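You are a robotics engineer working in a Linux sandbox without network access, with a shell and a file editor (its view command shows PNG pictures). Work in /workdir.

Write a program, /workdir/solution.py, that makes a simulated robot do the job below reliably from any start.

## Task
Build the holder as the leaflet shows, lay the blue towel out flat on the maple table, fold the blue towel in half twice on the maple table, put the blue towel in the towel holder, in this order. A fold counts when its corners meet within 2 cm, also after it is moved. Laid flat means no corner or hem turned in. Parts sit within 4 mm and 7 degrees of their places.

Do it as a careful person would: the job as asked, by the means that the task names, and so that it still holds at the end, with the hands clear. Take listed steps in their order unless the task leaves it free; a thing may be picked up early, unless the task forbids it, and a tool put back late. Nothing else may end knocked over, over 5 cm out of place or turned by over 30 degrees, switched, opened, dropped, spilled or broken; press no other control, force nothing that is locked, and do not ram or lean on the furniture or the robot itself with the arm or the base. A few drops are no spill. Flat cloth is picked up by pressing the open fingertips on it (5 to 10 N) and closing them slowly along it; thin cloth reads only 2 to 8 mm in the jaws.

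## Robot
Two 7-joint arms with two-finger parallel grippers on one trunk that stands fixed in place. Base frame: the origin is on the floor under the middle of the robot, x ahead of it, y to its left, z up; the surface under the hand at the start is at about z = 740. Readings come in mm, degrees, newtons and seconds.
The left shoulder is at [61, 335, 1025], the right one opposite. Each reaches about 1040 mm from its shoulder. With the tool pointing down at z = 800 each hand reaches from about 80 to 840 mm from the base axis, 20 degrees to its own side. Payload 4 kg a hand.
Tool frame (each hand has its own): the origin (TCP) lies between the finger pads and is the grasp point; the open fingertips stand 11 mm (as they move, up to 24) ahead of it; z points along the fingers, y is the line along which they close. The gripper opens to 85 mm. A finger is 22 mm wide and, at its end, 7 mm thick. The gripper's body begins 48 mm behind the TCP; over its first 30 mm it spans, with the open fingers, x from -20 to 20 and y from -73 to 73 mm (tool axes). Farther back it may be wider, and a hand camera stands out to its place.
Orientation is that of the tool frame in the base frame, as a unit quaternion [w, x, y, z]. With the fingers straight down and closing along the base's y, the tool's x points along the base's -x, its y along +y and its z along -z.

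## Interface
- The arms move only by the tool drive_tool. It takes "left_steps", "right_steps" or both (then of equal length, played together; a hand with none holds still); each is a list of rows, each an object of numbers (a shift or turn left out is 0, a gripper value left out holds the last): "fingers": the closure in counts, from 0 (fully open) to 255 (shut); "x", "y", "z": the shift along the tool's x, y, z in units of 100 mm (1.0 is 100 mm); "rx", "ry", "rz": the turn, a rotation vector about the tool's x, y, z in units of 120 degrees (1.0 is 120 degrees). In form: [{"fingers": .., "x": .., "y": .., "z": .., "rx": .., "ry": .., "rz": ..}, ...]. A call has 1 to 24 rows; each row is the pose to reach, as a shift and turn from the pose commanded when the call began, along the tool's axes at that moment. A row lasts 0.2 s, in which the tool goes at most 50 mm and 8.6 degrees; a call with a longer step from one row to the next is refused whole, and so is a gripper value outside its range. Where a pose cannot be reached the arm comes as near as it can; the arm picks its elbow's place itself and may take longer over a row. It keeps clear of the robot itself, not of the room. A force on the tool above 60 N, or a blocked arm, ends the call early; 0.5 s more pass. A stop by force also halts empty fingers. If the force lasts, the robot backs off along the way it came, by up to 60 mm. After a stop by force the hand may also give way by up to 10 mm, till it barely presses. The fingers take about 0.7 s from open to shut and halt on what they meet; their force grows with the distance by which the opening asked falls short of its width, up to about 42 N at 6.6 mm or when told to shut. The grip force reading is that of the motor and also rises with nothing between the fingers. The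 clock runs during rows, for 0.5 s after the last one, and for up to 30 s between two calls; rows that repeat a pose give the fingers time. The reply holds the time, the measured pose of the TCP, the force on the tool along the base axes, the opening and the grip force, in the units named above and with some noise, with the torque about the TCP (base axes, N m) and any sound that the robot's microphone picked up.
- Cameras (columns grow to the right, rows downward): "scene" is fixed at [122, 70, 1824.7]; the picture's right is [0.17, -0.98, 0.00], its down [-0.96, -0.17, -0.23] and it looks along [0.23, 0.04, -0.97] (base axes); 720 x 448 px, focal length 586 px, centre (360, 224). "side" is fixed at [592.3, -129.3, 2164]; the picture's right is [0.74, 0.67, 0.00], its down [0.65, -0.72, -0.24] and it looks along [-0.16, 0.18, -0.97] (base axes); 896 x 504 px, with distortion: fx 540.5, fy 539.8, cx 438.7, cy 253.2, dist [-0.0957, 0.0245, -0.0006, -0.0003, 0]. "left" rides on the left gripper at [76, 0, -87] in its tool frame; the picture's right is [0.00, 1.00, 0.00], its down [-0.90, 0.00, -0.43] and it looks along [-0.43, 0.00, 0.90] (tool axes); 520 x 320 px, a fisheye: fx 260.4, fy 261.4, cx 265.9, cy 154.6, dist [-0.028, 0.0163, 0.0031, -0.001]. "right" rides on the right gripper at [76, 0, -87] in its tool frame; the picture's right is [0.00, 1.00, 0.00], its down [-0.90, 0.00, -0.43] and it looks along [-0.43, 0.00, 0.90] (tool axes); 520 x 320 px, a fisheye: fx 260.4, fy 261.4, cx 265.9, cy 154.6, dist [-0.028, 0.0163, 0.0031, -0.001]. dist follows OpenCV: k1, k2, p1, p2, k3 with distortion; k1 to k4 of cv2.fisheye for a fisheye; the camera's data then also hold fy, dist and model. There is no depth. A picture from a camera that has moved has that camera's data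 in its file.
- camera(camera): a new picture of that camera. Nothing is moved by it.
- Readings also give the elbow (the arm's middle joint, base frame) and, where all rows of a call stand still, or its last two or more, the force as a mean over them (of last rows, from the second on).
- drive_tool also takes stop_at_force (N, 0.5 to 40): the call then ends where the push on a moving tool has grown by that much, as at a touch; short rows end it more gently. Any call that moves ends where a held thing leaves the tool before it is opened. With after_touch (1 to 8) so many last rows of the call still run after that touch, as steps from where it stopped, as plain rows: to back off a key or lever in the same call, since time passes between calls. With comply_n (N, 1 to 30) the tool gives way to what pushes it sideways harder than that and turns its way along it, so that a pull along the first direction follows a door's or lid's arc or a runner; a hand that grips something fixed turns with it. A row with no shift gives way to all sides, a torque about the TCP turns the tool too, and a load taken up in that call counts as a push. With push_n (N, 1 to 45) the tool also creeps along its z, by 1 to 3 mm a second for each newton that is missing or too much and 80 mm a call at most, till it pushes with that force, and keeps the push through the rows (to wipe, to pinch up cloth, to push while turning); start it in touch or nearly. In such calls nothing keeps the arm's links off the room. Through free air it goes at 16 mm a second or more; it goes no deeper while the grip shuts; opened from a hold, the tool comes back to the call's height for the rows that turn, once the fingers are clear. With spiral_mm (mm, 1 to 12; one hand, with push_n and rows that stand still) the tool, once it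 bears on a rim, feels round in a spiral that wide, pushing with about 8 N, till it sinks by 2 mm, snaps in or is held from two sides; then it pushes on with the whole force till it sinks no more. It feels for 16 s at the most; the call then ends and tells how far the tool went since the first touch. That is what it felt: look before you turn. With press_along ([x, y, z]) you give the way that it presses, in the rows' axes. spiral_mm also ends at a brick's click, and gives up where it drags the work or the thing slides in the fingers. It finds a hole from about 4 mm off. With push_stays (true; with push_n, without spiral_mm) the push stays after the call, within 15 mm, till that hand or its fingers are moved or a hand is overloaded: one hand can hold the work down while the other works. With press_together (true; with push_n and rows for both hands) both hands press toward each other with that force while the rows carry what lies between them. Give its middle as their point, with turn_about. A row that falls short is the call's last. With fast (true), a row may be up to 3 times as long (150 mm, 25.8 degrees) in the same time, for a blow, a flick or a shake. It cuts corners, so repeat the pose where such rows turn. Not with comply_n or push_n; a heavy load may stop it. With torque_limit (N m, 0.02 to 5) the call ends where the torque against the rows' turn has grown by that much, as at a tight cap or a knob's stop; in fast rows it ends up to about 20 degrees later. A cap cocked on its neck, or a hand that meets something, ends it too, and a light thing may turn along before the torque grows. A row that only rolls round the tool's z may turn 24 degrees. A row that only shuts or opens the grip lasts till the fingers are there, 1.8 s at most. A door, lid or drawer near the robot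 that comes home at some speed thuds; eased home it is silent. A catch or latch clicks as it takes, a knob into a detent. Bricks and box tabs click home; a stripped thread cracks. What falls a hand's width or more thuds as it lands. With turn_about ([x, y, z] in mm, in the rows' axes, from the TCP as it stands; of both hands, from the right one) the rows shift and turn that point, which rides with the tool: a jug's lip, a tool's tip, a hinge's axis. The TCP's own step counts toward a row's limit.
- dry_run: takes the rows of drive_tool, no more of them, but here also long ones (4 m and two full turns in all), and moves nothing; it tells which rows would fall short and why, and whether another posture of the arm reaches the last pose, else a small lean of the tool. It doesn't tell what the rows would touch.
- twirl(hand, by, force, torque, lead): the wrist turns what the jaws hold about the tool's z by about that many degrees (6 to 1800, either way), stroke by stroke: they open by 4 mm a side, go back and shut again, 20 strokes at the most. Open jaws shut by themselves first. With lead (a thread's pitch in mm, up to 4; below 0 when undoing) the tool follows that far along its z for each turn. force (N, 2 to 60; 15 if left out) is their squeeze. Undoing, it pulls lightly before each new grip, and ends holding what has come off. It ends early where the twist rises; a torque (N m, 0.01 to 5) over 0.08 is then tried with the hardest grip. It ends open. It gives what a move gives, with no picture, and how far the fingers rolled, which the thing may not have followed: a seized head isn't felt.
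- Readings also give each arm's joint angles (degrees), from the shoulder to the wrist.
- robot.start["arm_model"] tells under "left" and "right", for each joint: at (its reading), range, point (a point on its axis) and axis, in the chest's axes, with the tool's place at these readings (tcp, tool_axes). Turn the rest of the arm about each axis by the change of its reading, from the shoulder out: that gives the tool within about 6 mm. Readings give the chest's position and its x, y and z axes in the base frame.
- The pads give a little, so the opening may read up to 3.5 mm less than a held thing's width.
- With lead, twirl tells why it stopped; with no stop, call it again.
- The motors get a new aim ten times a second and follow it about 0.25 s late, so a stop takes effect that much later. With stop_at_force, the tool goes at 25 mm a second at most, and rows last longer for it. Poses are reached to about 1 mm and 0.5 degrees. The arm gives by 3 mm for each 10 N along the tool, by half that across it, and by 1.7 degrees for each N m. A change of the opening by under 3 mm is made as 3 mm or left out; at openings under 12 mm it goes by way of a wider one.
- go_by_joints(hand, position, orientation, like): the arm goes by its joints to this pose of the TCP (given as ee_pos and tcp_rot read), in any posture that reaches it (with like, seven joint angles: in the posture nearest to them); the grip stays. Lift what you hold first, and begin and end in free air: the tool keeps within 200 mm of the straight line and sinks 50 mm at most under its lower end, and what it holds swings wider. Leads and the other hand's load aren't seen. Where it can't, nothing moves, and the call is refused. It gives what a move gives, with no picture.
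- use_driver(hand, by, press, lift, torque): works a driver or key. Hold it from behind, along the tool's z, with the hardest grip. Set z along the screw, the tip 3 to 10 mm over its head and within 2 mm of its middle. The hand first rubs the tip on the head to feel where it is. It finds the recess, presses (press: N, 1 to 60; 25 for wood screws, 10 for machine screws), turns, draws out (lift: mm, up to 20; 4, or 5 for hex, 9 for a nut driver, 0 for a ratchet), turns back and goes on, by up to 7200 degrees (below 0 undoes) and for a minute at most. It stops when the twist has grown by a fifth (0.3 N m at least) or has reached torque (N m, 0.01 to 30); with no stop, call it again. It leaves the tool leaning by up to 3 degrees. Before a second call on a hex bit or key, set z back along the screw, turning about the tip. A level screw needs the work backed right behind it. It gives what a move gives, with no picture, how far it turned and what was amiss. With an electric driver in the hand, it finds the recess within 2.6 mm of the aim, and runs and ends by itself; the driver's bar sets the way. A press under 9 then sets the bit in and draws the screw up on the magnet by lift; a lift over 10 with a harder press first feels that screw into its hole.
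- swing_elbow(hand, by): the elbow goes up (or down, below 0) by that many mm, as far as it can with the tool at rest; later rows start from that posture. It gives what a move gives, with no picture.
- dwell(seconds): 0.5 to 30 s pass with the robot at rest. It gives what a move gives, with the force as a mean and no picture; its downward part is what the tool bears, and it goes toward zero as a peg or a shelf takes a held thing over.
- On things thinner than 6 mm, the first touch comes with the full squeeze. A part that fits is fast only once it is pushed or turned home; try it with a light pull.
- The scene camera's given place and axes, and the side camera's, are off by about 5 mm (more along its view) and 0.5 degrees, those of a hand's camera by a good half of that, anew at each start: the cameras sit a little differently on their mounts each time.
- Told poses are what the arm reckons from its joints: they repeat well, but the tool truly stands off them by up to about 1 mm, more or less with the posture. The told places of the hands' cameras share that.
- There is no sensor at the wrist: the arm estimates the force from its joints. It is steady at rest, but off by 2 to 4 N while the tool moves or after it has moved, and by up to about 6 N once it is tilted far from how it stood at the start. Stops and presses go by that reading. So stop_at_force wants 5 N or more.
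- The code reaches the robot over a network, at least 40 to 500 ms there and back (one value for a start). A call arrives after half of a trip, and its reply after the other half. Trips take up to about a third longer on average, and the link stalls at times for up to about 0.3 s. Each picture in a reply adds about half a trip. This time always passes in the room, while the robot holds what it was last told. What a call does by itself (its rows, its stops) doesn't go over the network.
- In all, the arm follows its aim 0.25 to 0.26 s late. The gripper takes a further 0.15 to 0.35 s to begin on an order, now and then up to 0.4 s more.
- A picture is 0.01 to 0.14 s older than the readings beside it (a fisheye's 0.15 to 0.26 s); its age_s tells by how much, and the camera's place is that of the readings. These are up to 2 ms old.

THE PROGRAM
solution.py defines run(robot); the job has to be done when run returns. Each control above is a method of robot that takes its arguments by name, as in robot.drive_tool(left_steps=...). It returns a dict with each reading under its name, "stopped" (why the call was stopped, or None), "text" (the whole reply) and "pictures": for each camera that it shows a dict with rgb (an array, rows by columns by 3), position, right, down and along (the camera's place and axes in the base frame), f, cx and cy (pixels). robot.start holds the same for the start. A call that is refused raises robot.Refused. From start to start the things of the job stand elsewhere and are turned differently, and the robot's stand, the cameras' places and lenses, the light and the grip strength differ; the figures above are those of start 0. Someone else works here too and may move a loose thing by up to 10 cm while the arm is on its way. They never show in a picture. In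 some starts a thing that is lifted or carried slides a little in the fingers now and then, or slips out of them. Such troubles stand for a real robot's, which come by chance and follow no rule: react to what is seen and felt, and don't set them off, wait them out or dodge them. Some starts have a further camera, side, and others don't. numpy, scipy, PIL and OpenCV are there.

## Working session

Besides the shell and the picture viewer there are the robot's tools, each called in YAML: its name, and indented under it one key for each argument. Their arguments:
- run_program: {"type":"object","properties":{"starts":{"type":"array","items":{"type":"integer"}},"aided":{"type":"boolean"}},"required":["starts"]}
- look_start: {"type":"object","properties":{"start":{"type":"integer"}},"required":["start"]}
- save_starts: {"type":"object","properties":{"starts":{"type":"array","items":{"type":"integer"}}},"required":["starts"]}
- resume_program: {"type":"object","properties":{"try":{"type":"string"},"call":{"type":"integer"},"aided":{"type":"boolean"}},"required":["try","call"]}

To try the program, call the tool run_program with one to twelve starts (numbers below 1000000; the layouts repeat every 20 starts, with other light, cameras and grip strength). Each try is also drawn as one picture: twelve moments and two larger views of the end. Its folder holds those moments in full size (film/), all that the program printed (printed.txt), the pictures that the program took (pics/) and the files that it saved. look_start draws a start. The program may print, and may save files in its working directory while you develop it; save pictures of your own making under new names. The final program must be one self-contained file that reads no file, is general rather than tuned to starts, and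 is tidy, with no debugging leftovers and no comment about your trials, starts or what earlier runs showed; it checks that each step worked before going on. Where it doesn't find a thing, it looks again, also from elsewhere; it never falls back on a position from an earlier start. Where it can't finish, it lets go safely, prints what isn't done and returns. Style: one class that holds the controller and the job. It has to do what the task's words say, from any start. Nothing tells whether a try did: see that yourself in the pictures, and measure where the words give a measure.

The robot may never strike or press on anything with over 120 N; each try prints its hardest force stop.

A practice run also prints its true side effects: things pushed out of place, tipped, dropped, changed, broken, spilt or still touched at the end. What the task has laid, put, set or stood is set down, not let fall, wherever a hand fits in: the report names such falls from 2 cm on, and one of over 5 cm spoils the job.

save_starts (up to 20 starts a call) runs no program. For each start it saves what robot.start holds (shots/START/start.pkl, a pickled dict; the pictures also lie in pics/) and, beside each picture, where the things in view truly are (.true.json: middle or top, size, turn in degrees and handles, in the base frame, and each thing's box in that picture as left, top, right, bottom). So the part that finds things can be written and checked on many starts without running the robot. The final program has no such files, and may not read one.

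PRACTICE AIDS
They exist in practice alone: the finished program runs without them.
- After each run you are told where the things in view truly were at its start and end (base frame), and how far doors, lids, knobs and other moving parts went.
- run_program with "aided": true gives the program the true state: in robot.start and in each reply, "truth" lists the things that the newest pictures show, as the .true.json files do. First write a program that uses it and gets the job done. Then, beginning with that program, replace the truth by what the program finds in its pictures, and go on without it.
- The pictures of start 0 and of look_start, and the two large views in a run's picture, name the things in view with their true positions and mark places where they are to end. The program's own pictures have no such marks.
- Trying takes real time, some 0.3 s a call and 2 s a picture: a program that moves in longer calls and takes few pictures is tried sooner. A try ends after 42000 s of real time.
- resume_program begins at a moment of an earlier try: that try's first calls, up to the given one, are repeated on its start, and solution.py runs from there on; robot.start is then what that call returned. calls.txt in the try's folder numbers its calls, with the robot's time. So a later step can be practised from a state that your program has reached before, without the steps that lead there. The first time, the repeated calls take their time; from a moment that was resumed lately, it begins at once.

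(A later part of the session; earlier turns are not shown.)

```bash
cd /workdir && cat src/c_see.py
```

```text
    # ------------------------------------------------------------------ seeing

    def look(self, hand):
        return self.develop(hand, self.robot.camera(camera=hand)['pictures'][hand], self.width(hand))

    def develop(self, hand, picture, width=OPEN):
        """Turn a hand camera's picture into a view with maps of the materials in it."""
        rgb = picture['rgb'].astype(np.float32)
        view = SimpleNamespace(
            hand=hand, told=np.array(picture['position'], float),
            told_axes=np.array([picture['right'], picture['down'], picture['along']], float).T,
            focal=np.array([picture['f'], picture['fy']]), centre=np.array([picture['cx'], picture['cy']]),
            dist=np.array(picture['dist'], float), grey=cv2.GaussianBlur(rgb.mean(2), (0, 0), 0.7))
        self.aim(view)
        x, y = np.meshgrid(*((np.arange(n) - c) / f for n, c, f in zip(rgb.shape[1::-1], view.centre, view.focal)))
        angle = radius = np.hypot(x, y) + 1e-9
        for _ in range(3):
            angle = radius / np.polyval([*view.dist[::-1], 1], angle ** 2)
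        view.rays = np.dstack([x * np.sin(angle) / radius, y * np.sin(angle) / radius, np.cos(angle)])
        if width > OPEN - 5:
            fingers = (y > 0.56) | ((y > 0.12) & (abs(x) > 0.30) & (abs(x) < 0.28 + 1.7 * y))
        else:
            fingers = (abs(x) < 0.1) | ((y > 0.07) & (abs(x) < 0.23)) | (y > 0.27)
        view.free = (~fingers & (radius < 0.97)).astype(np.float32)
        view.free[[0, 1, -2, -1]] = 0
        red, green, blue = np.moveaxis(np.log(cv2.GaussianBlur(rgb, (0, 0), 0.8) + 4), -1, 0)
        warm, cool = red - green, blue - green
        if hand not in self.tint:
            seen = (overhead(view, view.free, TABLE) > 0.99) & (GRID[..., 0] > 220) & (GRID[..., 0] < 560)
            light, a, b = (overhead(view, image, TABLE)[seen] for image in (green, warm, cool))
            self.tint[hand] = [np.median(tone[light > np.median(light)]) for tone in (a, b)]
        warm, cool = warm - self.tint[hand][0], cool - self.tint[hand][1]
        redness = warm + 0.45 * cool        # shadows leave this as it is
        level = np.percentile(view.grey[view.free > 0], 75)
        lit = np.clip((view.grey / level - 0.12) / 0.15, 0, 1)
        view.walnut = np.clip((redness - 0.075) / 0.04, -1, 1) * lit * view.free
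        slope = np.hypot(np.hypot(*np.gradient(np.log(view.grey + 0.1 * level))),
                         np.hypot(*np.gradient(np.clip(redness, -0.02, 0.17))) * 5 * lit)
        view.ridge = (slope / np.hypot(cv2.dilate(slope, np.ones((5, 5))), 0.05)) ** 2 * view.free
        view.blueness = cool - warm         # 0 on the table, 0.4 on white and over 1 on the towel's blue
        return view

    def aim(self, view):
        """Place the view's camera by what is known of its mount."""
        shift, turn = self.mount[view.hand][:3], self.mount[view.hand][3:]
        view.place = view.told + view.told_axes @ shift
        view.axes = view.told_axes @ Rotation.from_rotvec(turn, degrees=True).as_matrix()

    def edges(self, view, thing, others, span):
        """The part's visible outline points, their normals, and how many pixels off the edge is found."""
        points, normals = outline(thing, view.place)
        step = normals * np.linalg.norm(points - view.place, axis=1, keepdims=True) / view.focal[0]
        offsets = np.arange(-span - 1, span + 1.1, 0.5)
        probes = points[:, None] + offsets[:, None] * step[:, None]
        keep = sample(view, view.free, probes).min(1) > 0.99
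        for other in others:
            keep &= ~hits(other, view.place, points + 3 * step) & ~hits(other, view.place, points)
        profile = sample(view, view.grey, probes)
        rise = (profile[:, 2:] - profile[:, :-2]) / (profile.mean(1, keepdims=True) + 15)
        peak = np.argmax((rise * np.exp(-(offsets[1:-1] / span) ** 2 / 2))[:, 1:-1], 1) + 1
        before, top, after = (rise[np.arange(len(rise)), peak + k] for k in (-1, 0, 1))
        found = offsets[peak + 1] + 0.25 * np.clip((after - before) / np.maximum(2 * top - before - after, 1e-6), -2, 2)
        return points[keep], normals[keep], found[keep], np.clip(top[keep] / 0.12, 0, 1) ** 2

    def fit(self, thing, views, others=(), calibrate=False, spans=(9, 6, 4, 3, 2.5, 2.5)):
        """Move the part, and if asked the camera's mount, onto the edges seen. Gives the share that fits."""
        hand, share = views[0].hand, 0.0
        spread = np.array([30, 30, 10, 1, 3, 3, 3, 0.3, 0.3, 0.3])      # part, edge blur, camera shift and turn
        spread[3:] *= 1 if calibrate else 1e-3
        for span in spans:
            rows, found, weights = [], [], []
            for view in views:
                points, normals, offsets, strength = self.edges(view, thing, others, span)
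                rays = points - view.place
                gain = normals * view.focal[0] / np.linalg.norm(rays, axis=1, keepdims=True)
                rows.append(np.column_stack([
                    gain[:, :2], np.radians(np.cross(points - thing.middle, gain)[:, 2]), np.ones(len(gain)),
                    -gain @ view.axes, -np.radians(np.cross(rays, gain)) @ view.axes]))
                found.append(offsets)
                weights.append(strength)
            rows, found, weights = np.vstack(rows), np.concatenate(found), np.concatenate(weights)
            if len(found) < 20:
                return 0.0
            prior = np.concatenate([np.zeros(4), -self.mount[hand] * calibrate])
            error = found
            for width in (span, span / 2, span / 4, span / 4):
                weighted = rows.T * weights / (1 + (error / width) ** 2)
                change = np.linalg.solve(weighted @ rows + np.diag(spread ** -2.0),
                                         weighted @ found + prior * spread ** -2.0)
                error = found - rows @ change
            vars(thing).update(vars(standing(BASE, thing.middle[:2] + change[:2], TABLE, thing.yaw + change[2])))
            if calibrate:
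                self.mount[hand] = self.mount[hand] + change[4:]
                for view in views:
                    self.aim(view)
            share = float(np.mean((abs(error) < 1.2) & (weights > 0.1)))
        return share

    def see_slats(self, views):
        """The loose slats that show in the views."""
        grooves = [standing(GROOVE, local(self.base, 0, side * GROOVE_OFFSET), TABLE + BASE[2] - GROOVE[2], self.base.yaw)
                   for side in (-1, 1)]
        table = standing((600, 1270, 0), (420, self.base.middle[1] + 345), TABLE, 0)
        known = [self.slat_place(name) for name in self.seated]
        sizes, found = [SIDE, SIDE, CROSS][len(known):], []
        while sizes:
            for view in views:
                rays = view.rays @ view.axes.T
                ground = view.place[:2] + rays[..., :2] * (TABLE - view.place[2]) / np.minimum(rays[..., 2:], -0.01)
                on_base, *others = (hits(thing, view.place, view.place + rays)
                                    for thing in (self.base, *grooves, *known, *found))
                new = view.free * inside(table, ground) * ~np.any(others, 0)
                plain = sum(cv2.erode(new * region, np.ones((5, 5))) for region in (on_base, ~on_base))
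                maps = np.dstack([np.where(on_base, 0.5, view.walnut) * new, (view.ridge - 0.3) * plain])
                view.unexplained = cv2.GaussianBlur(maps.astype(np.float32), (0, 0), 0.6)
            score, slat = best_slat(sizes, views)
            self.say(slat and f'  see{len(views)} {score:.2f} {slat.size[0]} {slat.middle} {slat.yaw:.0f} up{slat.axes[:, 2] * 10}' or 'none', [])
            if score < 0.3:
                break
            slat.score = score
            found.append(slat)
            sizes.remove(slat.size)
        return found

    def towel_in(self, views, z=TABLE + 2):
        """The towel's outline and top views of what all views agree on at this height; None if it does not show."""
        tones = [np.where(overhead(view, view.free, z) > 0.99, overhead(view, view.blueness, z), np.nan) for view in views]
        low, high = (np.nan_to_num(extreme.reduce(tones)) for extreme in (np.fmin, np.fmax))
        pale = np.clip((low - 0.2) / 0.1, 0, 1)
        near = cv2.dilate((high > 0.8).astype(np.uint8), cv2.getStructuringElement(cv2.MORPH_ELLIPSE, (23, 23)))
        shapes, _ = cv2.findContours(near * (pale > 0.5), cv2.RETR_EXTERNAL, cv2.CHAIN_APPROX_NONE)
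        shape = max(shapes, key=cv2.contourArea, default=None)
        if shape is None or cv2.contourArea(shape) * CELL ** 2 < 8000:
            return None
        outline = GRID[shape[:, 0, 1], shape[:, 0, 0]]
        corners, stray = four_sides(outline)
        return SimpleNamespace(
            blue=np.clip((low - 0.55) / 0.3, 0, 1), white=pale * np.clip((1 - high) / 0.3, 0, 1), cloth=pale * near,
            other=(pale > 0.5) & (near == 0), outline=outline, corners=corners, stray=stray, middle=corners.mean(0),
            sides=np.linalg.norm(corners - np.roll(corners, -1, 0), axis=1))
```

```bash
cd /workdir && cat src/d_build.py
```

```text
    # ------------------------------------------------------------------ building the holder

    def slat_place(self, name):
        """Where a slat belongs on the base as last seen."""
        base, top = self.base, TABLE + BASE[2]
        if name == 'cross':
            return standing(CROSS, local(base, NOTCH_OFFSET), top, base.yaw + 90)
        return standing(SIDE, local(base, 0, GROOVE_OFFSET if name == 'left' else -GROOVE_OFFSET), top - GROOVE[2], base.yaw)

    def see_base(self, views, calibrate=False):
        """Find the base in the views. True if it was found."""
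        view = views[-1]
        guesses = [(self.base.middle[:2], self.base.yaw)] if self.base else []
        for xy, yaw in chain(guesses, oblongs(overhead(view, view.walnut, TABLE + BASE[2]), BASE, 20, 0.4)):
            known, mount = self.base, self.mount[view.hand]
            self.base = standing(BASE, xy, TABLE, yaw)
            slats = [self.slat_place(name) for name in self.seated]
            if self.fit(self.base, views, slats, calibrate, (9, 9, 6, 6, 4, 3, 2.5, 2.5)) > (0.7 if mount.any() or calibrate else 0.45):
                return True
            self.base, self.mount[view.hand] = known, mount
        return False

    def find_base(self, hand, yaw=None):
        """Look for the base where it was, then from higher up along the table."""
        places = [(np.array([380.0, y]), 1180) for y in (-200, -50, -350, 150)]
        self.use(hand)
        for xy, height in ([(self.base.middle[:2], 1060)] if self.base else []) + places:
            for _ in range(2):
                self.travel({hand: self.vantage(hand, xy, height, yaw)}, hold=1)
                if not self.see_base([self.look(hand)]):
                    break
                if height < 1100 and np.linalg.norm(self.base.middle[:2] - xy) < 30:
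                    return
                xy, height = self.base.middle[:2], 1060
        raise RuntimeError('the base of the holder was not found')

    def calibrate(self, hand):
        """Learn how the hand's camera sits from views of the base with the hand turned and shifted."""
        for _ in range(3):
            self.find_base(hand)
            views = []
            for yaw, across in ((-260, 0), (-180, 80), (-180, -80), (-100, 0)):
                aim = self.vantage(hand, local(self.base, 0, across), 1035, self.base.yaw + yaw)
                if self.reaches(hand, aim):
                    self.travel({hand: aim}, hold=1)
                    views.append(self.look(hand))
            if self.see_base(views, calibrate=True):
                return
        raise RuntimeError('a camera could not be calibrated')

    def inspect(self, slat):
        """Three views across a slat, from the hand that is nearer to it."""
        hand, xy = 'left' if slat.middle[1] > 0 else 'right', slat.middle[:2]
        self.use(hand)
        yaw = wrap(slat.yaw - 90, self.easy_yaw(hand, xy), 180)
        views = []
        for slant in (-21, 0, 21):
            self.travel({hand: self.vantage(hand, xy, 1030, yaw, slant, 14)}, widths={hand: OPEN}, hold=1)
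            views.append(self.look(hand))
        return views

    def find_slat(self, size, near):
        """Look for a slat of this size near a place, then all along the table. Gives it and the others seen."""
        for spot in (near, *(np.array([380.0, y]) for y in (500, 300, 100, -100, -300))):
            hand = 'left' if spot[1] > 0 else 'right'
            self.use(hand)
            self.travel({hand: self.vantage(hand, spot, 1150, -180)}, widths={hand: OPEN}, hold=1)
            slats = self.see_slats([self.look(hand)]) or [standing(size, spot, TABLE, 0)]
            guess = min(slats, key=lambda slat: np.linalg.norm(slat.middle[:2] - spot))
            for _ in range(3):
                slats = self.see_slats(self.inspect(guess))
                slat = min((slat for slat in slats if slat.size == size), default=None,
                           key=lambda slat: np.linalg.norm(slat.middle[:2] - near) - 400 * slat.score)
                if slat is None:
                    break
                if np.linalg.norm((slat.middle - guess.middle)[:2]) < 45 and abs(wrap(slat.yaw - guess.yaw, 0, 180)) < 20:
                    return slat, [other for other in slats if other is not slat]
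                guess = slat
        raise RuntimeError('a slat was not found')

    def stand(self, size):
        """Where on the base the left hand leaves a slat for the right one."""
        return standing(size, local(self.base, 0, 50), TABLE + BASE[2], self.base.yaw)

    def plan(self, hand, slat, name, along=0.0):
        """The most upright grip on the slat's faces with which the hand brings it to its seat, else to the stand."""
        goals = [(name, False)] + [(name, True)] * (name == 'cross') if (hand, name) != ('left', 'right') else []
        for goals in (goals, [('stand', False)] * (hand == 'left')):
            for pitch, yaw, (goal, turned) in product(sorted(range(-36, 29, 2), key=abs), (-180, 0), goals):
                plan = SimpleNamespace(grip=pose([along, 0, slat.size[2] / 2 - BITE], yaw, pitch), size=slat.size,
                                       goal=goal, turned=turned)
                tilts = (-6, 6) if goal in HANDS else (0,)
                aims = [self.holding(hand, thing, plan.grip) + pose([0, 0, up], 0, tilt)
                        for thing, some in ((slat, (0,)), (self.target(plan), tilts))
                        for up, tilt in product((-5, max(0, CARRY - foot(thing))), some)]
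                if all(self.reaches(hand, aim, 5) and abs(self.posture(hand, aim)[0] - 180 - aim[3]) < 162 for aim in aims):
                    return plan
        return None

    def target(self, plan):
        seat = self.stand(plan.size) if plan.goal == 'stand' else self.slat_place(plan.goal)
        return standing(seat.size, seat.middle[:2], foot(seat), seat.yaw + 180 * plan.turned)

    def grasp(self, hand, thing, grip, width, depth):
        """Move in along the fingers and close on a slat that is this wide. True if the hand has it."""
        aim = self.holding(hand, thing, grip)
        back = pose(-frame(*aim[3:])[:, 2], 0)
        self.travel({hand: aim + (depth + 14) * back}, widths={hand: min(width + 14, OPEN)})
        if not self.go({hand: aim}, step=8, stop_at_force=10):
            self.go({hand: self.at[hand] + 3 * back})
        if np.linalg.norm(self.at[hand][:3] - aim[:3]) < 8:
            self.grip([hand], 0)
            if abs(self.width(hand) - width) < 4.5:
                self.held[hand] = width - 6
                return True
        self.let_go(hand, width)
        return False

    def let_go(self, hand, width=SIDE[1]):
        self.grip([hand], min(width + 14, OPEN))
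        self.shift([hand], -(BITE + 25) * self.axes(hand)[:, 2], step=25)

    def lift(self, hand, thing):
        """Raise a grasped slat to where it clears the others and the towel."""
        self.shift([hand], [0, 0, CARRY - foot(thing)], step=14, ease=True)

    def crowding(self, slat, others):
        """The direction in which a lying slat has to move for the fingers to fit beside it, if any."""
        across = heading(slat.yaw + 90)
        for side, other in product((1, -1), others):
            beside = slat.middle[:2] + side * np.outer(np.arange(0, slat.size[2] / 2 + 42, 4), across)
            if other.axes[2, 2] > 0.7 and inside(other, beside, 6).any():
                return -side * across
        return None

    def nudge(self, hand, slat, toward):
        """Press on the slat, on its upper edge if it stands steeply, and drag it."""
        steep = abs(slat.axes[2, 2]) > 0.6
        spot = slat.middle + slat.axes @ (np.sign(slat.axes[2]) * slat.size / 2 * [0, 1, steep])
        aim = pose(spot + [*(4 * toward * steep), 0], wrap(slat.yaw, self.easy_yaw(hand, spot), 180))
        self.travel({hand: aim + pose([0, 0, 20], 0)}, widths={hand: 0})
        self.go({hand: aim - pose([0, 0, 10], 0)}, step=4, stop_at_force=6)
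        self.shift([hand], [*(toward * (70 if steep else 45)), 0], step=3, push_n=8 if steep else 12)
        self.shift([hand], [0, 0, 40])

    def turn_upright(self, giver, taker, slat, name, end):
        """Pick a lying slat up by its edges and pass it to the other hand. Gives that hand's plan."""
        side, face = 1 if taker == 'left' else -1, np.sign(slat.axes[2, 1])
        meeting = standing(slat.size, (410, self.base.middle[1] + 215), CARRY,
                           20 * side + 90 * (1 + face * side), 0, 45 * face)
        depth = 4 + drawn_back(slat.size[2])
        for along, pitch, yaw in product((32 * end, -32 * end), sorted(range(-20, 21, 4), key=abs), (-180, 0)):
            edges = pose([along, -face * depth, 0], yaw, pitch, -90 * face * np.cos(np.radians(yaw)))
            plan = self.plan(taker, meeting, name, -along)
            if plan and all(self.reaches(giver, self.holding(giver, thing, edges), -35) for thing in (slat, meeting)):
                break
        else:
            return None
        if not self.grasp(giver, slat, edges, slat.size[2], depth):
            return None
        self.lift(giver, slat)
        self.go({giver: self.holding(giver, meeting, edges)}, step=30, ease=True)
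        taken = self.grasp(taker, meeting, plan.grip, SIDE[1], BITE + 25)
        if not taken:
            self.go({giver: self.holding(giver, standing(slat.size, meeting.middle[:2], TABLE - 2, meeting.yaw, 0, 90 * face), edges)},
                    step=8, stop_at_force=9)
        self.let_go(giver, slat.size[2])
        self.use(taker)
        return plan if taken else None

    def approach(self, hand, plan):
        """Carry the held slat to the base, and see where the base is now."""
        over = standing(plan.size, local(self.base, 45, 135), CARRY, self.target(plan).yaw)
        self.go({hand: self.holding(hand, over, plan.grip)}, step=35, ease=True, hold=1)
        if not self.see_base([self.look(hand)]):
            self.find_base(hand, self.at[hand][3])
        self.say(f'base {self.base.middle[:2]} {self.base.yaw:.2f}', [hand])

    def seat_slat(self, hand, plan):
        """Lower the held slat into its place by feel. True if it is there."""
        seat = self.target(plan)
        depth = rim = {'cross': 48.0, 'stand': 0.0}.get(plan.goal, GROOVE[2])

        def aim(along, across, height, tilt=0.0):
            xy = local(seat, along + seat.size[2] / 2 * np.sin(np.radians(tilt)), across)
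            return self.holding(hand, standing(seat.size, xy, foot(seat) + rim + height, seat.yaw, tilt), plan.grip)

        def lower(along, across=0.0, end=-depth - 3):
            """Come down at this offset till the slat bears, and tell how far under the rim that is."""
            self.go({hand: aim(along, across, end)}, step=4, stop_at_force=9)
            return aim(0, 0, 0)[2] - self.tip(hand)[2]

        def hop(sunk, along):
            self.play({hand: [self.at[hand] + pose([0, 0, 2], 0), aim(along, 0, 2 - sunk)]})
            return lower(along)

        if plan.goal == 'stand':
            self.go({hand: aim(0, 0, 30)}, step=30, ease=True)
            lower(0, 0, -12)
            return True
        aside = 17 * np.sign((self.base.middle - seat.middle)[:2] @ heading(seat.yaw + 90))
        self.go({hand: aim(7, aside, 30)}, step=30, ease=True)
        for lead, wide in ((1, 3.5), (-1, 5.0), (1, 7.0), (-1, 9.0)):
            # Setting the slat down beside its seat levels it in the fingers and gives the rim's height.
            rim -= lower(7 * lead, aside, -14)
            self.say(f'rim {rim:.1f}', [hand])
            self.shift([hand], [0, 0, 4])
            sweep = np.interp(np.arange(15), [0, 7, 12, 14], [-wide, wide, -wide, 0])
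            if plan.goal == 'cross':
                self.play({hand: [aim(7 * lead, -wide, 3), *(aim(7 * lead, across, -3.5) for across in sweep)]})
                sunk = lower(7 * lead)
                self.say(f'swept {sunk:.1f}', [hand])
                offsets = SEARCH if sunk > 16 else ()
            else:
                back, tilt = -lead * 3 * wide, lead * 6
                self.play({hand: [aim(back, -wide, 3, tilt), *(aim(back, across, -3.5, tilt) for across in sweep),
                                  aim(back, 0, -8, tilt), aim(back / 2, 0, -8, tilt), aim(0, 0, -8, tilt),
                                  aim(lead, 0, -8, tilt / 2)]})
                sunk = lower(lead)
                self.say(f'swept {sunk:.1f}', [hand])
                offsets = lead * np.arange(3.5, 14, 2.5) if sunk > 3 else ()
            for along in offsets:
                if sunk < depth - 2.5:
                    sunk = hop(sunk, along)
                    self.say(f'hop {along} {sunk:.1f}', [hand])
            if sunk >= depth - 2.5:
                return True
            self.shift([hand], [0, 0, sunk + 12], step=10)
            self.go({hand: aim(-7 * lead, aside, 10)})
        lower(0, aside, -14)
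        return False

    def pick_slat(self, name, slat, others, misses):
        """Take the slat as it stands or lies, or else move it to lie better. Gives the hand that has it and its plan."""
        hand, other = ('left', 'right') if slat.middle[1] > 120 else ('right', 'left')
        on_base = inside(self.base, slat.middle[:2])
        away = self.crowding(slat, others + [self.slat_place(seated) for seated in self.seated])
        self.use(hand)
        if slat.axes[2, 2] > 0.96 and misses % 3 < 2:
            plan = self.plan(hand, slat, name)
            if not plan or not self.grasp(hand, slat, plan.grip, SIDE[1], BITE):
                return hand, None
            if on_base and slat.size == SIDE:
                self.shift([hand], [0, 0, TABLE + BASE[2] + 30 - foot(slat)], step=14, ease=True)
            else:
                self.lift(hand, slat)
                self.approach(hand, plan)
            return hand, plan
        if abs(slat.axes[2, 2]) < 0.6 and away is None and misses % 3 < 2:
            plan = self.turn_upright(hand, other, slat, name, (-1) ** misses)
            if plan:
                self.approach(other, plan)
            return other, plan
        rising = slat.axes[:2, 2] * np.sign(slat.axes[2, 2])
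        if away is None and 0.1 < abs(slat.axes[2, 2]) < 0.98:
            away = -unit(rising)
        elif away is None:
            away = heading(wrap(slat.yaw, 0, 180) - 90 * np.sign(slat.middle[1] - self.base.middle[1] - 200))
        self.nudge(hand, slat, away)
        return hand, None

    def install(self, name):
        """Bring a slat to its seat, wherever it stands or has fallen."""
        size, near, misses, passed = self.slat_place(name).size, np.array([380.0, 540.0]), 0, False
        for _ in range(16):
            if passed or inside(self.base, near, 40):
                self.find_base('right')
            slat, others = (self.stand(size), []) if passed else self.find_slat(size, near)
            misses = misses + 1 if np.linalg.norm(slat.middle[:2] - near) < 6 and not passed else 0
            near, passed = slat.middle[:2], False
            try:
                hand, plan = self.pick_slat(name, slat, others, misses)
                if plan:
                    there = self.seat_slat(hand, plan)
                    near, misses, passed = self.tip(hand)[:2], -1, plan.goal == 'stand'
                    self.let_go(hand)
                    if there and not passed:
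                        return self.seated.append(name)
            except InterruptedError as slip:
                near, misses = slip.args[0], -1
                self.say('SLIPPED')
                for hand in HANDS:
                    if self.at[hand][2] < CLEAR:
                        self.let_go(hand)
        raise RuntimeError('a slat did not go into its place')

    def build_holder(self):
        for hand in ('right', 'left'):
            self.calibrate(hand)
        for name in ('right', 'left', 'cross'):
            self.install(name)
```

```bash
cd /workdir && cat e23.py; echo ------; cat e25.py; echo -----; cat cloth0.py; echo -----; cat cloth1.py; echo ----; cat sv.sh tw.py tc.py
```

```text
def run(robot):
    J = Dev(Spy(robot)); rng = np.random.default_rng(0); k = J.layout()
    try:
        for h in ('right', 'left'): J.calibrate(h)
        open('mount.txt', 'w').write(repr({h: m.tolist() for h, m in J.mount.items()}))
        for i in range(5):
            t = J.see_towel()
            if J.measures(t, *TOWEL): break
            if i == 4: raise RuntimeError('not flat')
            try: J.spread(t, rng)
            except InterruptedError:
                J.say('SLIPPED'); J.grip(HANDS, OPEN)
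        J.fold(t, np.array([0, 1.]), np.array([t.middle[0], J.lane[0] + 290])); t = J.see_towel()
        J.fold(t, np.array([1., 0]), np.array([460, t.middle[1]])); t = J.see_towel()
        J.stow(t, np.array([0, -1.]))
        J.travel({'right': J.vantage('right', J.base.middle[:2], 1100, -180)}, widths={'right': OPEN}, hold=1); J.towel_in([J.look('right')], 765)
    except (RuntimeError, InterruptedError) as e: J.say(f'FAILED {e!r}'); print('FAILED', e)
------
MOUNTS={(34,1):{'left': [1.3644010113783605, 1.549239198955169, 1.0734609558882857, -0.05456337858334029, 0.2392935377093498, -0.15191106737146687], 'right': [3.5609443895242636, 0.10877978746956848, -1.0864272716647292, -0.005454707175446889, -0.03954005635841822, -0.2941565966535291]}}
def run(robot):
    J = Dev(Spy(robot)); h='right'; J.held={}
    a=J.at[h].copy(); J.go({h:a+pose([0,0,0],0,0,-50)},step=15,hold=2); J.look(h); J.cn('roll')
    J.go({h:a+pose([0,0,0],0,0,50)},step=15,hold=2); J.look(h); J.cn('roll')
    J.go({h:a+pose([0,0,0],0,0,0)},step=15,hold=2); J.look(h); J.cn('roll')
-----
class Cloth(Motion):
    def azimuth(s, h, p): return bearing(np.asarray(p)[:2] - s.shoulder[h][:2])
    def grasp_pose(s, h, xy, inward, turn=0.0, end=None, yaw=None):
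        end = xy if end is None else end
        if yaw is None: yaw = wrap(bearing(inward), (s.azimuth(h, xy) + s.azimuth(h, end) - turn) / 2 - 180, 180)
        else: yaw = wrap(yaw, s.azimuth(h, xy) - 180)
        for pitch in sorted(np.arange(-40, 41, 2.0), key=abs):
            q = pose([*xy, TABLE], yaw, pitch)
            if REACH[0] + 2 < s.span(h, q) < REACH[1] - 2: return q
    def pinch(s, goals, w, push=7, high=45):
        hs = list(goals)
        def at(h, v, z):
            q = goals[h].copy(); R = frame(*q[3:])
            q[:3] += (TIP - ext(v)) * R[:, 2]; q[2] += z + 11 * abs(R[2, 0]); return q
        assert s.go({h: at(h, w, high) for h in hs}, widths={h: w for h in hs}, hold=1)
        s.go({h: at(h, w, 3) for h in hs}, step=22)
        s.play({h: [s.at[h]] * 3 for h in hs}, push_n=push); s.say('  press', hs)
        vs = np.linspace(w, 0, int(w / 6) + 1)[1:]
        s.play({h: [s.at[h] + at(h, v, 0) - at(h, w, 0) for v in vs] for h in hs}, {h: vs for h in hs}, push_n=push); s.say('  shut', hs)
    def pair(s):
        a, b = s.at['left'], s.at['right']
        return (a[:3] + b[:3]) / 2, bearing(a[:2] - b[:2]), np.linalg.norm(a[:2] - b[:2])
    def carry(s, centre, angle, gap, splay=0.0, **k):
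        c0, a0, g0 = s.pair(); da = wrap(angle - a0); q0 = {h: s.at[h].copy() for h in HANDS}
        def curve(u):
            c = c0 + u * (np.asarray(centre) - c0); d = np.array([*heading(a0 + u * da), 0]) * (g0 + u * (gap - g0)) / 2; out = {}
            for h, sg in zip(HANDS, (1, -1)):
                y = q0[h][3] + da; lean = -sg * splay * np.array([np.sin(np.radians(y)), np.cos(np.radians(y))])
                out[h] = pose(c + sg * d, q0[h][3] + u * da, *(q0[h][4:] + u * (lean - q0[h][4:])))
            return out
        return s.trace(curve, **k)
    def stretch(s, limit, force=5):
        a, b = s.at['left'], s.at['right']; d = unit(a[:3] - b[:3]); e = np.array([*d, 0, 0, 0]) * (limit - np.linalg.norm(a[:3] - b[:3])) / 2
        s.go({'left': a + e, 'right': b - e}, step=4, stop_at_force=force)
        g = np.linalg.norm(s.tip('left') - s.tip('right')); s.say(f'stretch {g:.0f}'); return g
    def unpinch(s, hs, w, outward, push=4):
        s.go({h: s.at[h] * [1, 1, 0, 1, 1, 1] + [0, 0, 743 + 11 * abs(s.rot(h)[2, 0]), 0, 0, 0] for h in hs}, step=10)
        s.play({h: [s.at[h]] * 2 for h in hs}, push_n=push); s.say('  press', hs)
        vs = np.linspace(0, w, int(w / 6) + 1)[1:]
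        s.play({h: [s.at[h] + [*((TIP - ext(v)) * s.rot(h)[:, 2] + np.array([*outward[h], 0]) * v / 2), 0, 0, 0] for v in vs] for h in hs}, {h: vs for h in hs}, push_n=push); s.say('  open', hs)
        s.shift(hs, [0, 0, 70], step=25)
    def look(s, y=150):
        s.go({'left':pose([400,y,980],-180,-20),'right':pose([400,-200,950],-150)},widths={h:85 for h in HANDS}); s.snap('left'); return s.tw()
-----
class Cloth1(Cloth):
    def pinch(s, goals, w, push=7, high=45, slide=None, rate=6):
        hs = list(goals); slide = slide or {h: (0, 0) for h in hs}
        def at(h, v, z):
            q = goals[h].copy(); R = frame(*q[3:])
            q[:3] += (TIP - ext(v)) * R[:, 2]; q[2] += z + 11 * abs(R[2, 0]); q[:2] += np.array(slide[h]) * (w - v) / 2; return q
        assert s.go({h: at(h, w, high) for h in hs}, widths={h: w for h in hs}, hold=1)
        s.go({h: at(h, w, 3) for h in hs}, step=22)
        s.play({h: [s.at[h]] * 3 for h in hs}, push_n=push); s.say('  press', hs)
        vs = np.linspace(w, 0, int(w / rate) + 1)[1:]
        s.play({h: [s.at[h] + at(h, v, 0) - at(h, w, 0) for v in vs] for h in hs}, {h: vs for h in hs}, push_n=push); s.say('  shut', hs)
    def look(s, y=150):
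        s.go({'left':pose([330,y,980],-180,-20),'right':pose([400,-200,950],-150)},widths={h:85 for h in HANDS}); s.snap('left'); return s.tw()
    def spread(s, tag):
        s.snap('side', tag); t = s.towel(); C = np.array(t['own_corners'])
        D = np.linalg.norm(C[:, None] - C[None], axis=2)
        print(tag, 'max', D.max().round(), 'mean', C.mean(0).round().tolist(), (C - C[1]).astype(int).tolist(), 'top', t['top_z'], f'({time.time()-s.T:.0f})', flush=True)
    def shape(s, tag):
        s.snap('side', tag); t = s.towel(); C = np.array(t['own_corners']); d = lambda i, j: round(float(np.linalg.norm(C[i] - C[j])))
        print(tag, C.astype(int).tolist(), 'long', d(0, 3), d(1, 2), 'short', d(0, 1), d(2, 3), 'diag', d(0, 2), d(1, 3), 'top', t['top_z'], t['lies_open'], flush=True)
        return C[:, :2]
    def tug(s, a, c, far, push=8):
        u = unit(a - c); yaw = -180
        g = {'left': pose([*a, 743], yaw), 'right': pose([*c, 743], yaw)}
        s.go({h: g[h] + [0, 0, 50, 0, 0, 0] for h in HANDS}, widths={h: 0 for h in HANDS}, hold=1)
        s.go(g, step=22); s.play({h: [s.at[h]] * 3 for h in HANDS}, push_n=push)
        s.play({h: [s.at[h] + [*(sg * u * far * k / 5), 0, 0, 0, 0] for k in range(1, 6)] for h, sg in zip(HANDS, (1, -1))}, push_n=push); s.say('tug'); s.shape('held')
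        s.shift(HANDS, [0, 0, 50], step=25)
----
#!/bin/bash
# sv.sh run start [from] [to]
grep -v "see1\|^hop\|^base\|^none" runs/$(printf %03d $1)_start$2/say.txt | sed 's/ F\[.*\] w/ w/; s/([0-9]*) / /; s/  */ /g; s/\.[0-9]\([] ]\)/\1/g' | cut -c1-110 | sed -n "${3:-1},${4:-200}p"
"""python tw.py run start... : top views of every towel look"""
from tc import *
run=int(sys.argv[1]); ims=[]; k=float(__import__('os').environ.get('K',0.5)); sel=eval(__import__('os').environ.get('S','slice(None)')); rows=[]
for st in sys.argv[2:]:
    J=job(run,int(st)); fs=sorted(glob.glob(f'runs/{run:03d}_start{st}/p*.pkl')); row=[]
    for h in HANDS:
        f=[f for f in fs if h in f][0]; J.develop(h,pickle.load(open(f,'rb')))
    fs=[f for f in fs if 'seetowel' in f or 'dictcomp' in f or 'listcomp' in f]
    for a,b in list(zip(fs[::2],fs[1::2]))[sel]:
        cs=[pickle.load(open(f,'rb')) for f in (a,b)]; vs=[J.develop(h,c) for h,c in zip(HANDS,cs)]; t=J.towel_in(vs)
        T=[x for x in cs[1].get('truth',[]) if x['name']=='blue towel']; y=cs[0]['position'][1]-110
        row.append(show(J,vs,[c['rgb'] for c in cs],t,k=k,yr=(y-290,y+290),xr=(190,630),true=T[0]['own_corners'] if T else None))
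    rows.append(row)
n=min(max(map(len,rows)),int(1700/(580*k))); 
grid([im for r in rows for im in r+[np.zeros_like(rows[-1][0])]*(-len(r)%n)],n)
from vt import *
ns=build('a_head','b_move','c_see'); globals().update(ns)
def job(run=None,st=None):
    J=TowelJob.__new__(TowelJob); J.tint={}; J.mount={h:np.zeros(6) for h in HANDS}
    try: J.mount={h:np.array(m) for h,m in eval(open(f'runs/{run:03d}_start{st}/mount.txt').read()).items()}
    except Exception: pass
    return J
def top(view,rgb,z=742,xr=(170,640),yr=(-170,450),k=1.0):
    X,Y=np.meshgrid(np.arange(xr[1],xr[0],-1/k),np.arange(yr[1],yr[0],-1/k),indexing='ij')
    return sample(view,rgb,np.dstack([X,Y,np.full(X.shape,z)]))
def show(J,views,rgbs,t,z=742,xr=(170,640),yr=(-170,450),k=1.0,true=None):
    X,Y=np.meshgrid(np.arange(xr[1],xr[0],-1/k),np.arange(yr[1],yr[0],-1/k),indexing='ij'); P=np.dstack([X,Y,np.full(X.shape,z)])
    W=[(sample(v,v.free,P)>0.99)*unit(v.place-P)[...,2]**30 for v in views]
    im=(sum(w[...,None]*sample(v,r[...,::-1].copy(),P) for v,r,w in zip(views,rgbs,W))/(sum(W)+1e-30)[...,None]).astype(np.uint8).copy()
    px=lambda p:(int(round((yr[1]-p[1])*k)),int(round((xr[1]-p[0])*k)))
    if t is not None:
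        if t.stray<25: cv2.polylines(im,[np.array([px(p) for p in t.corners])],True,(0,255,255),1)
        for c in own_corners(t):
            if c.score<0.1: continue
            cv2.line(im,px(c.xy),px(c.xy+34*c.long),(0,0,255),1); cv2.line(im,px(c.xy),px(c.xy+42*c.short),(0,255,0),1)
            cv2.putText(im,f"{c.score*100:.0f}{'W' if c.margin>20 else 't'}",px(c.xy-14*(c.long+c.short)+[-4,14]),0,0.45,(0,0,0),1,cv2.LINE_AA)
        cv2.putText(im,f'stray {t.stray:.0f} '+' '.join(f'{d:.0f}' for d in np.linalg.norm(t.corners-np.roll(t.corners,1,0),axis=1)),(4,14),0,0.45,(0,0,0),1,cv2.LINE_AA)
    for p in (true if true is not None else []): cv2.circle(im,px(p),3,(255,0,255),1)
    return im
```

View /workdir/start0/pics/000_scene.png

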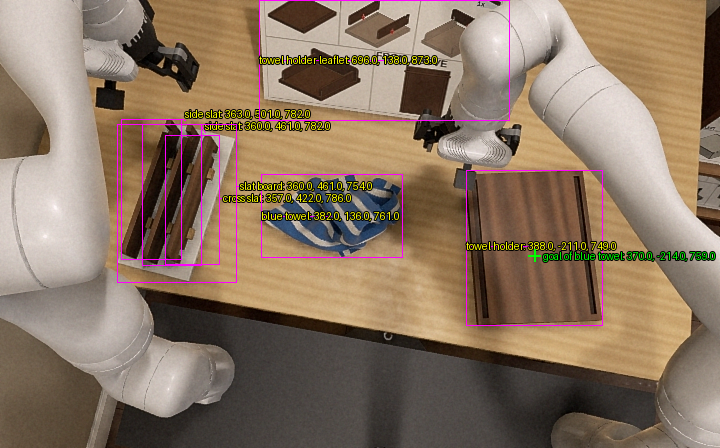

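```bash
cd /workdir && ls runs | tr '\n' ' '; ls runs/017_start0 | head -30; echo; cat runs/017_start0/printed.txt | cut -c1-200 | head -70; grep -n "1135\|1005" e*.py | cut -c1-220
```

```text
002_start0 003_start0 004_start0 005_start0 006_start0 007_start0 008_start0 009_start0 010_start0 011_start0 012_start0 013_start0 014_start0 015_start0 016_start0 017_start0 018_start0 019_start0 020_start0 021_start0 022_start0 023_start0 023_start1 023_start2 023_start3 023_start4 023_start5 024_start6 025_start0 025_start13 025_start4 025_start8 026_start0 026_start1 026_start2 026_start3 027_start1 027_start13 027_start22 027_start35 027_start4 027_start8 028_start1 028_start13 028_start22 028_start35 028_start4 028_start8 029_start1 029_start13 029_start22 029_start35 029_start4 029_start8 030_start1 030_start22 030_start35 030_start41 030_start46 031_start1 031_start22 031_start35 031_start46 031_start54 031_start63 032_start1 032_start22 032_start35 032_start4 032_start54 032_start63 033_start1 033_start22 033_start35 033_start4 033_start54 033_start63 034_start0 034_start1 034_start13 034_start22 034_start35 034_start8 035_start1 036_start1 037_start1 038_start1 calls.txt
film
film.png
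p001_side_.pkl
p002_side_.pkl
p003_side_.pkl
p004_left_.pkl
pics
printed.txt
solution.py

stretch 299 t 63.8 (10)  l: [210.6, 300.1, 1049.3] F[0.0, -0.9, -0.6] w3.0 r: [209.9, 0.8, 1049.6] F[0.1, 0.2, -0.3] w2.2
   towel {'top_z': 1020.0, 'own_corners': [[235.0, 0.0, 988.0], [209.0, -29.0, 791.0], [190.0, 347.0, 791.0], [235.0, 300.0, 987.0]], 'lies_open': 0.22}
   towel {'top_z': 965.0, 'own_corners': [[370.0, 1.0, 933.0], [302.0, -26.0, 741.0], [303.0, 352.0, 741.0], [370.0, 299.0, 932.0]], 'lies_open': 0.29}
laid t 70.7 (58)  l: [545.3, 298.2, 764.7] F[-1.9, -1.2, -0.7] w3.0 r: [545.5, 3.2, 765.5] F[0.6, 0.6, 0.0] w2.2
   towel {'top_z': 781.0, 'own_corners': [[556.0, 1.0, 748.0], [294.0, -36.0, 741.0], [303.0, 351.0, 750.0], [556.0, 300.0, 748.0]], 'lies_open': 0.9}
laid t 72.0 (69)  l: [554.6, 298.4, 752.1] F[-1.8, 0.4, 0.3] w3.0 r: [555.8, 3.3, 752.5] F[0.2, 0.2, 0.1] w2.2
  press t 74.0 (83)  l: [554.9, 298.0, 741.9] F[-0.8, -2.4, 4.5] w3.0 r: [555.1, 2.1, 741.7] F[-0.1, -0.8, 3.0] w2.2
  open t 76.5 (98)  l: [555.3, 324.7, 737.6] F[-0.8, -2.8, 1.9] w54.8 r: [554.7, -23.5, 737.5] F[-1.0, 2.5, 4.0] w54.4
   towel {'top_z': 750.0, 'own_corners': [[565.0, -52.0, 741.0], [296.0, -37.0, 741.0], [301.0, 348.0, 750.0], [569.0, 343.0, 741.0]], 'lies_open': 0.98}
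e12.py:5:    b.carry([225,150,1005],90,g,step=25); b.snap('side'); b.tw()
e8.py:4:    assert b.carry([410,-50,1135],180,g,20,step=25,ease=True,hold=4); b.say('start'); b.snap('side'); b.tw()
```

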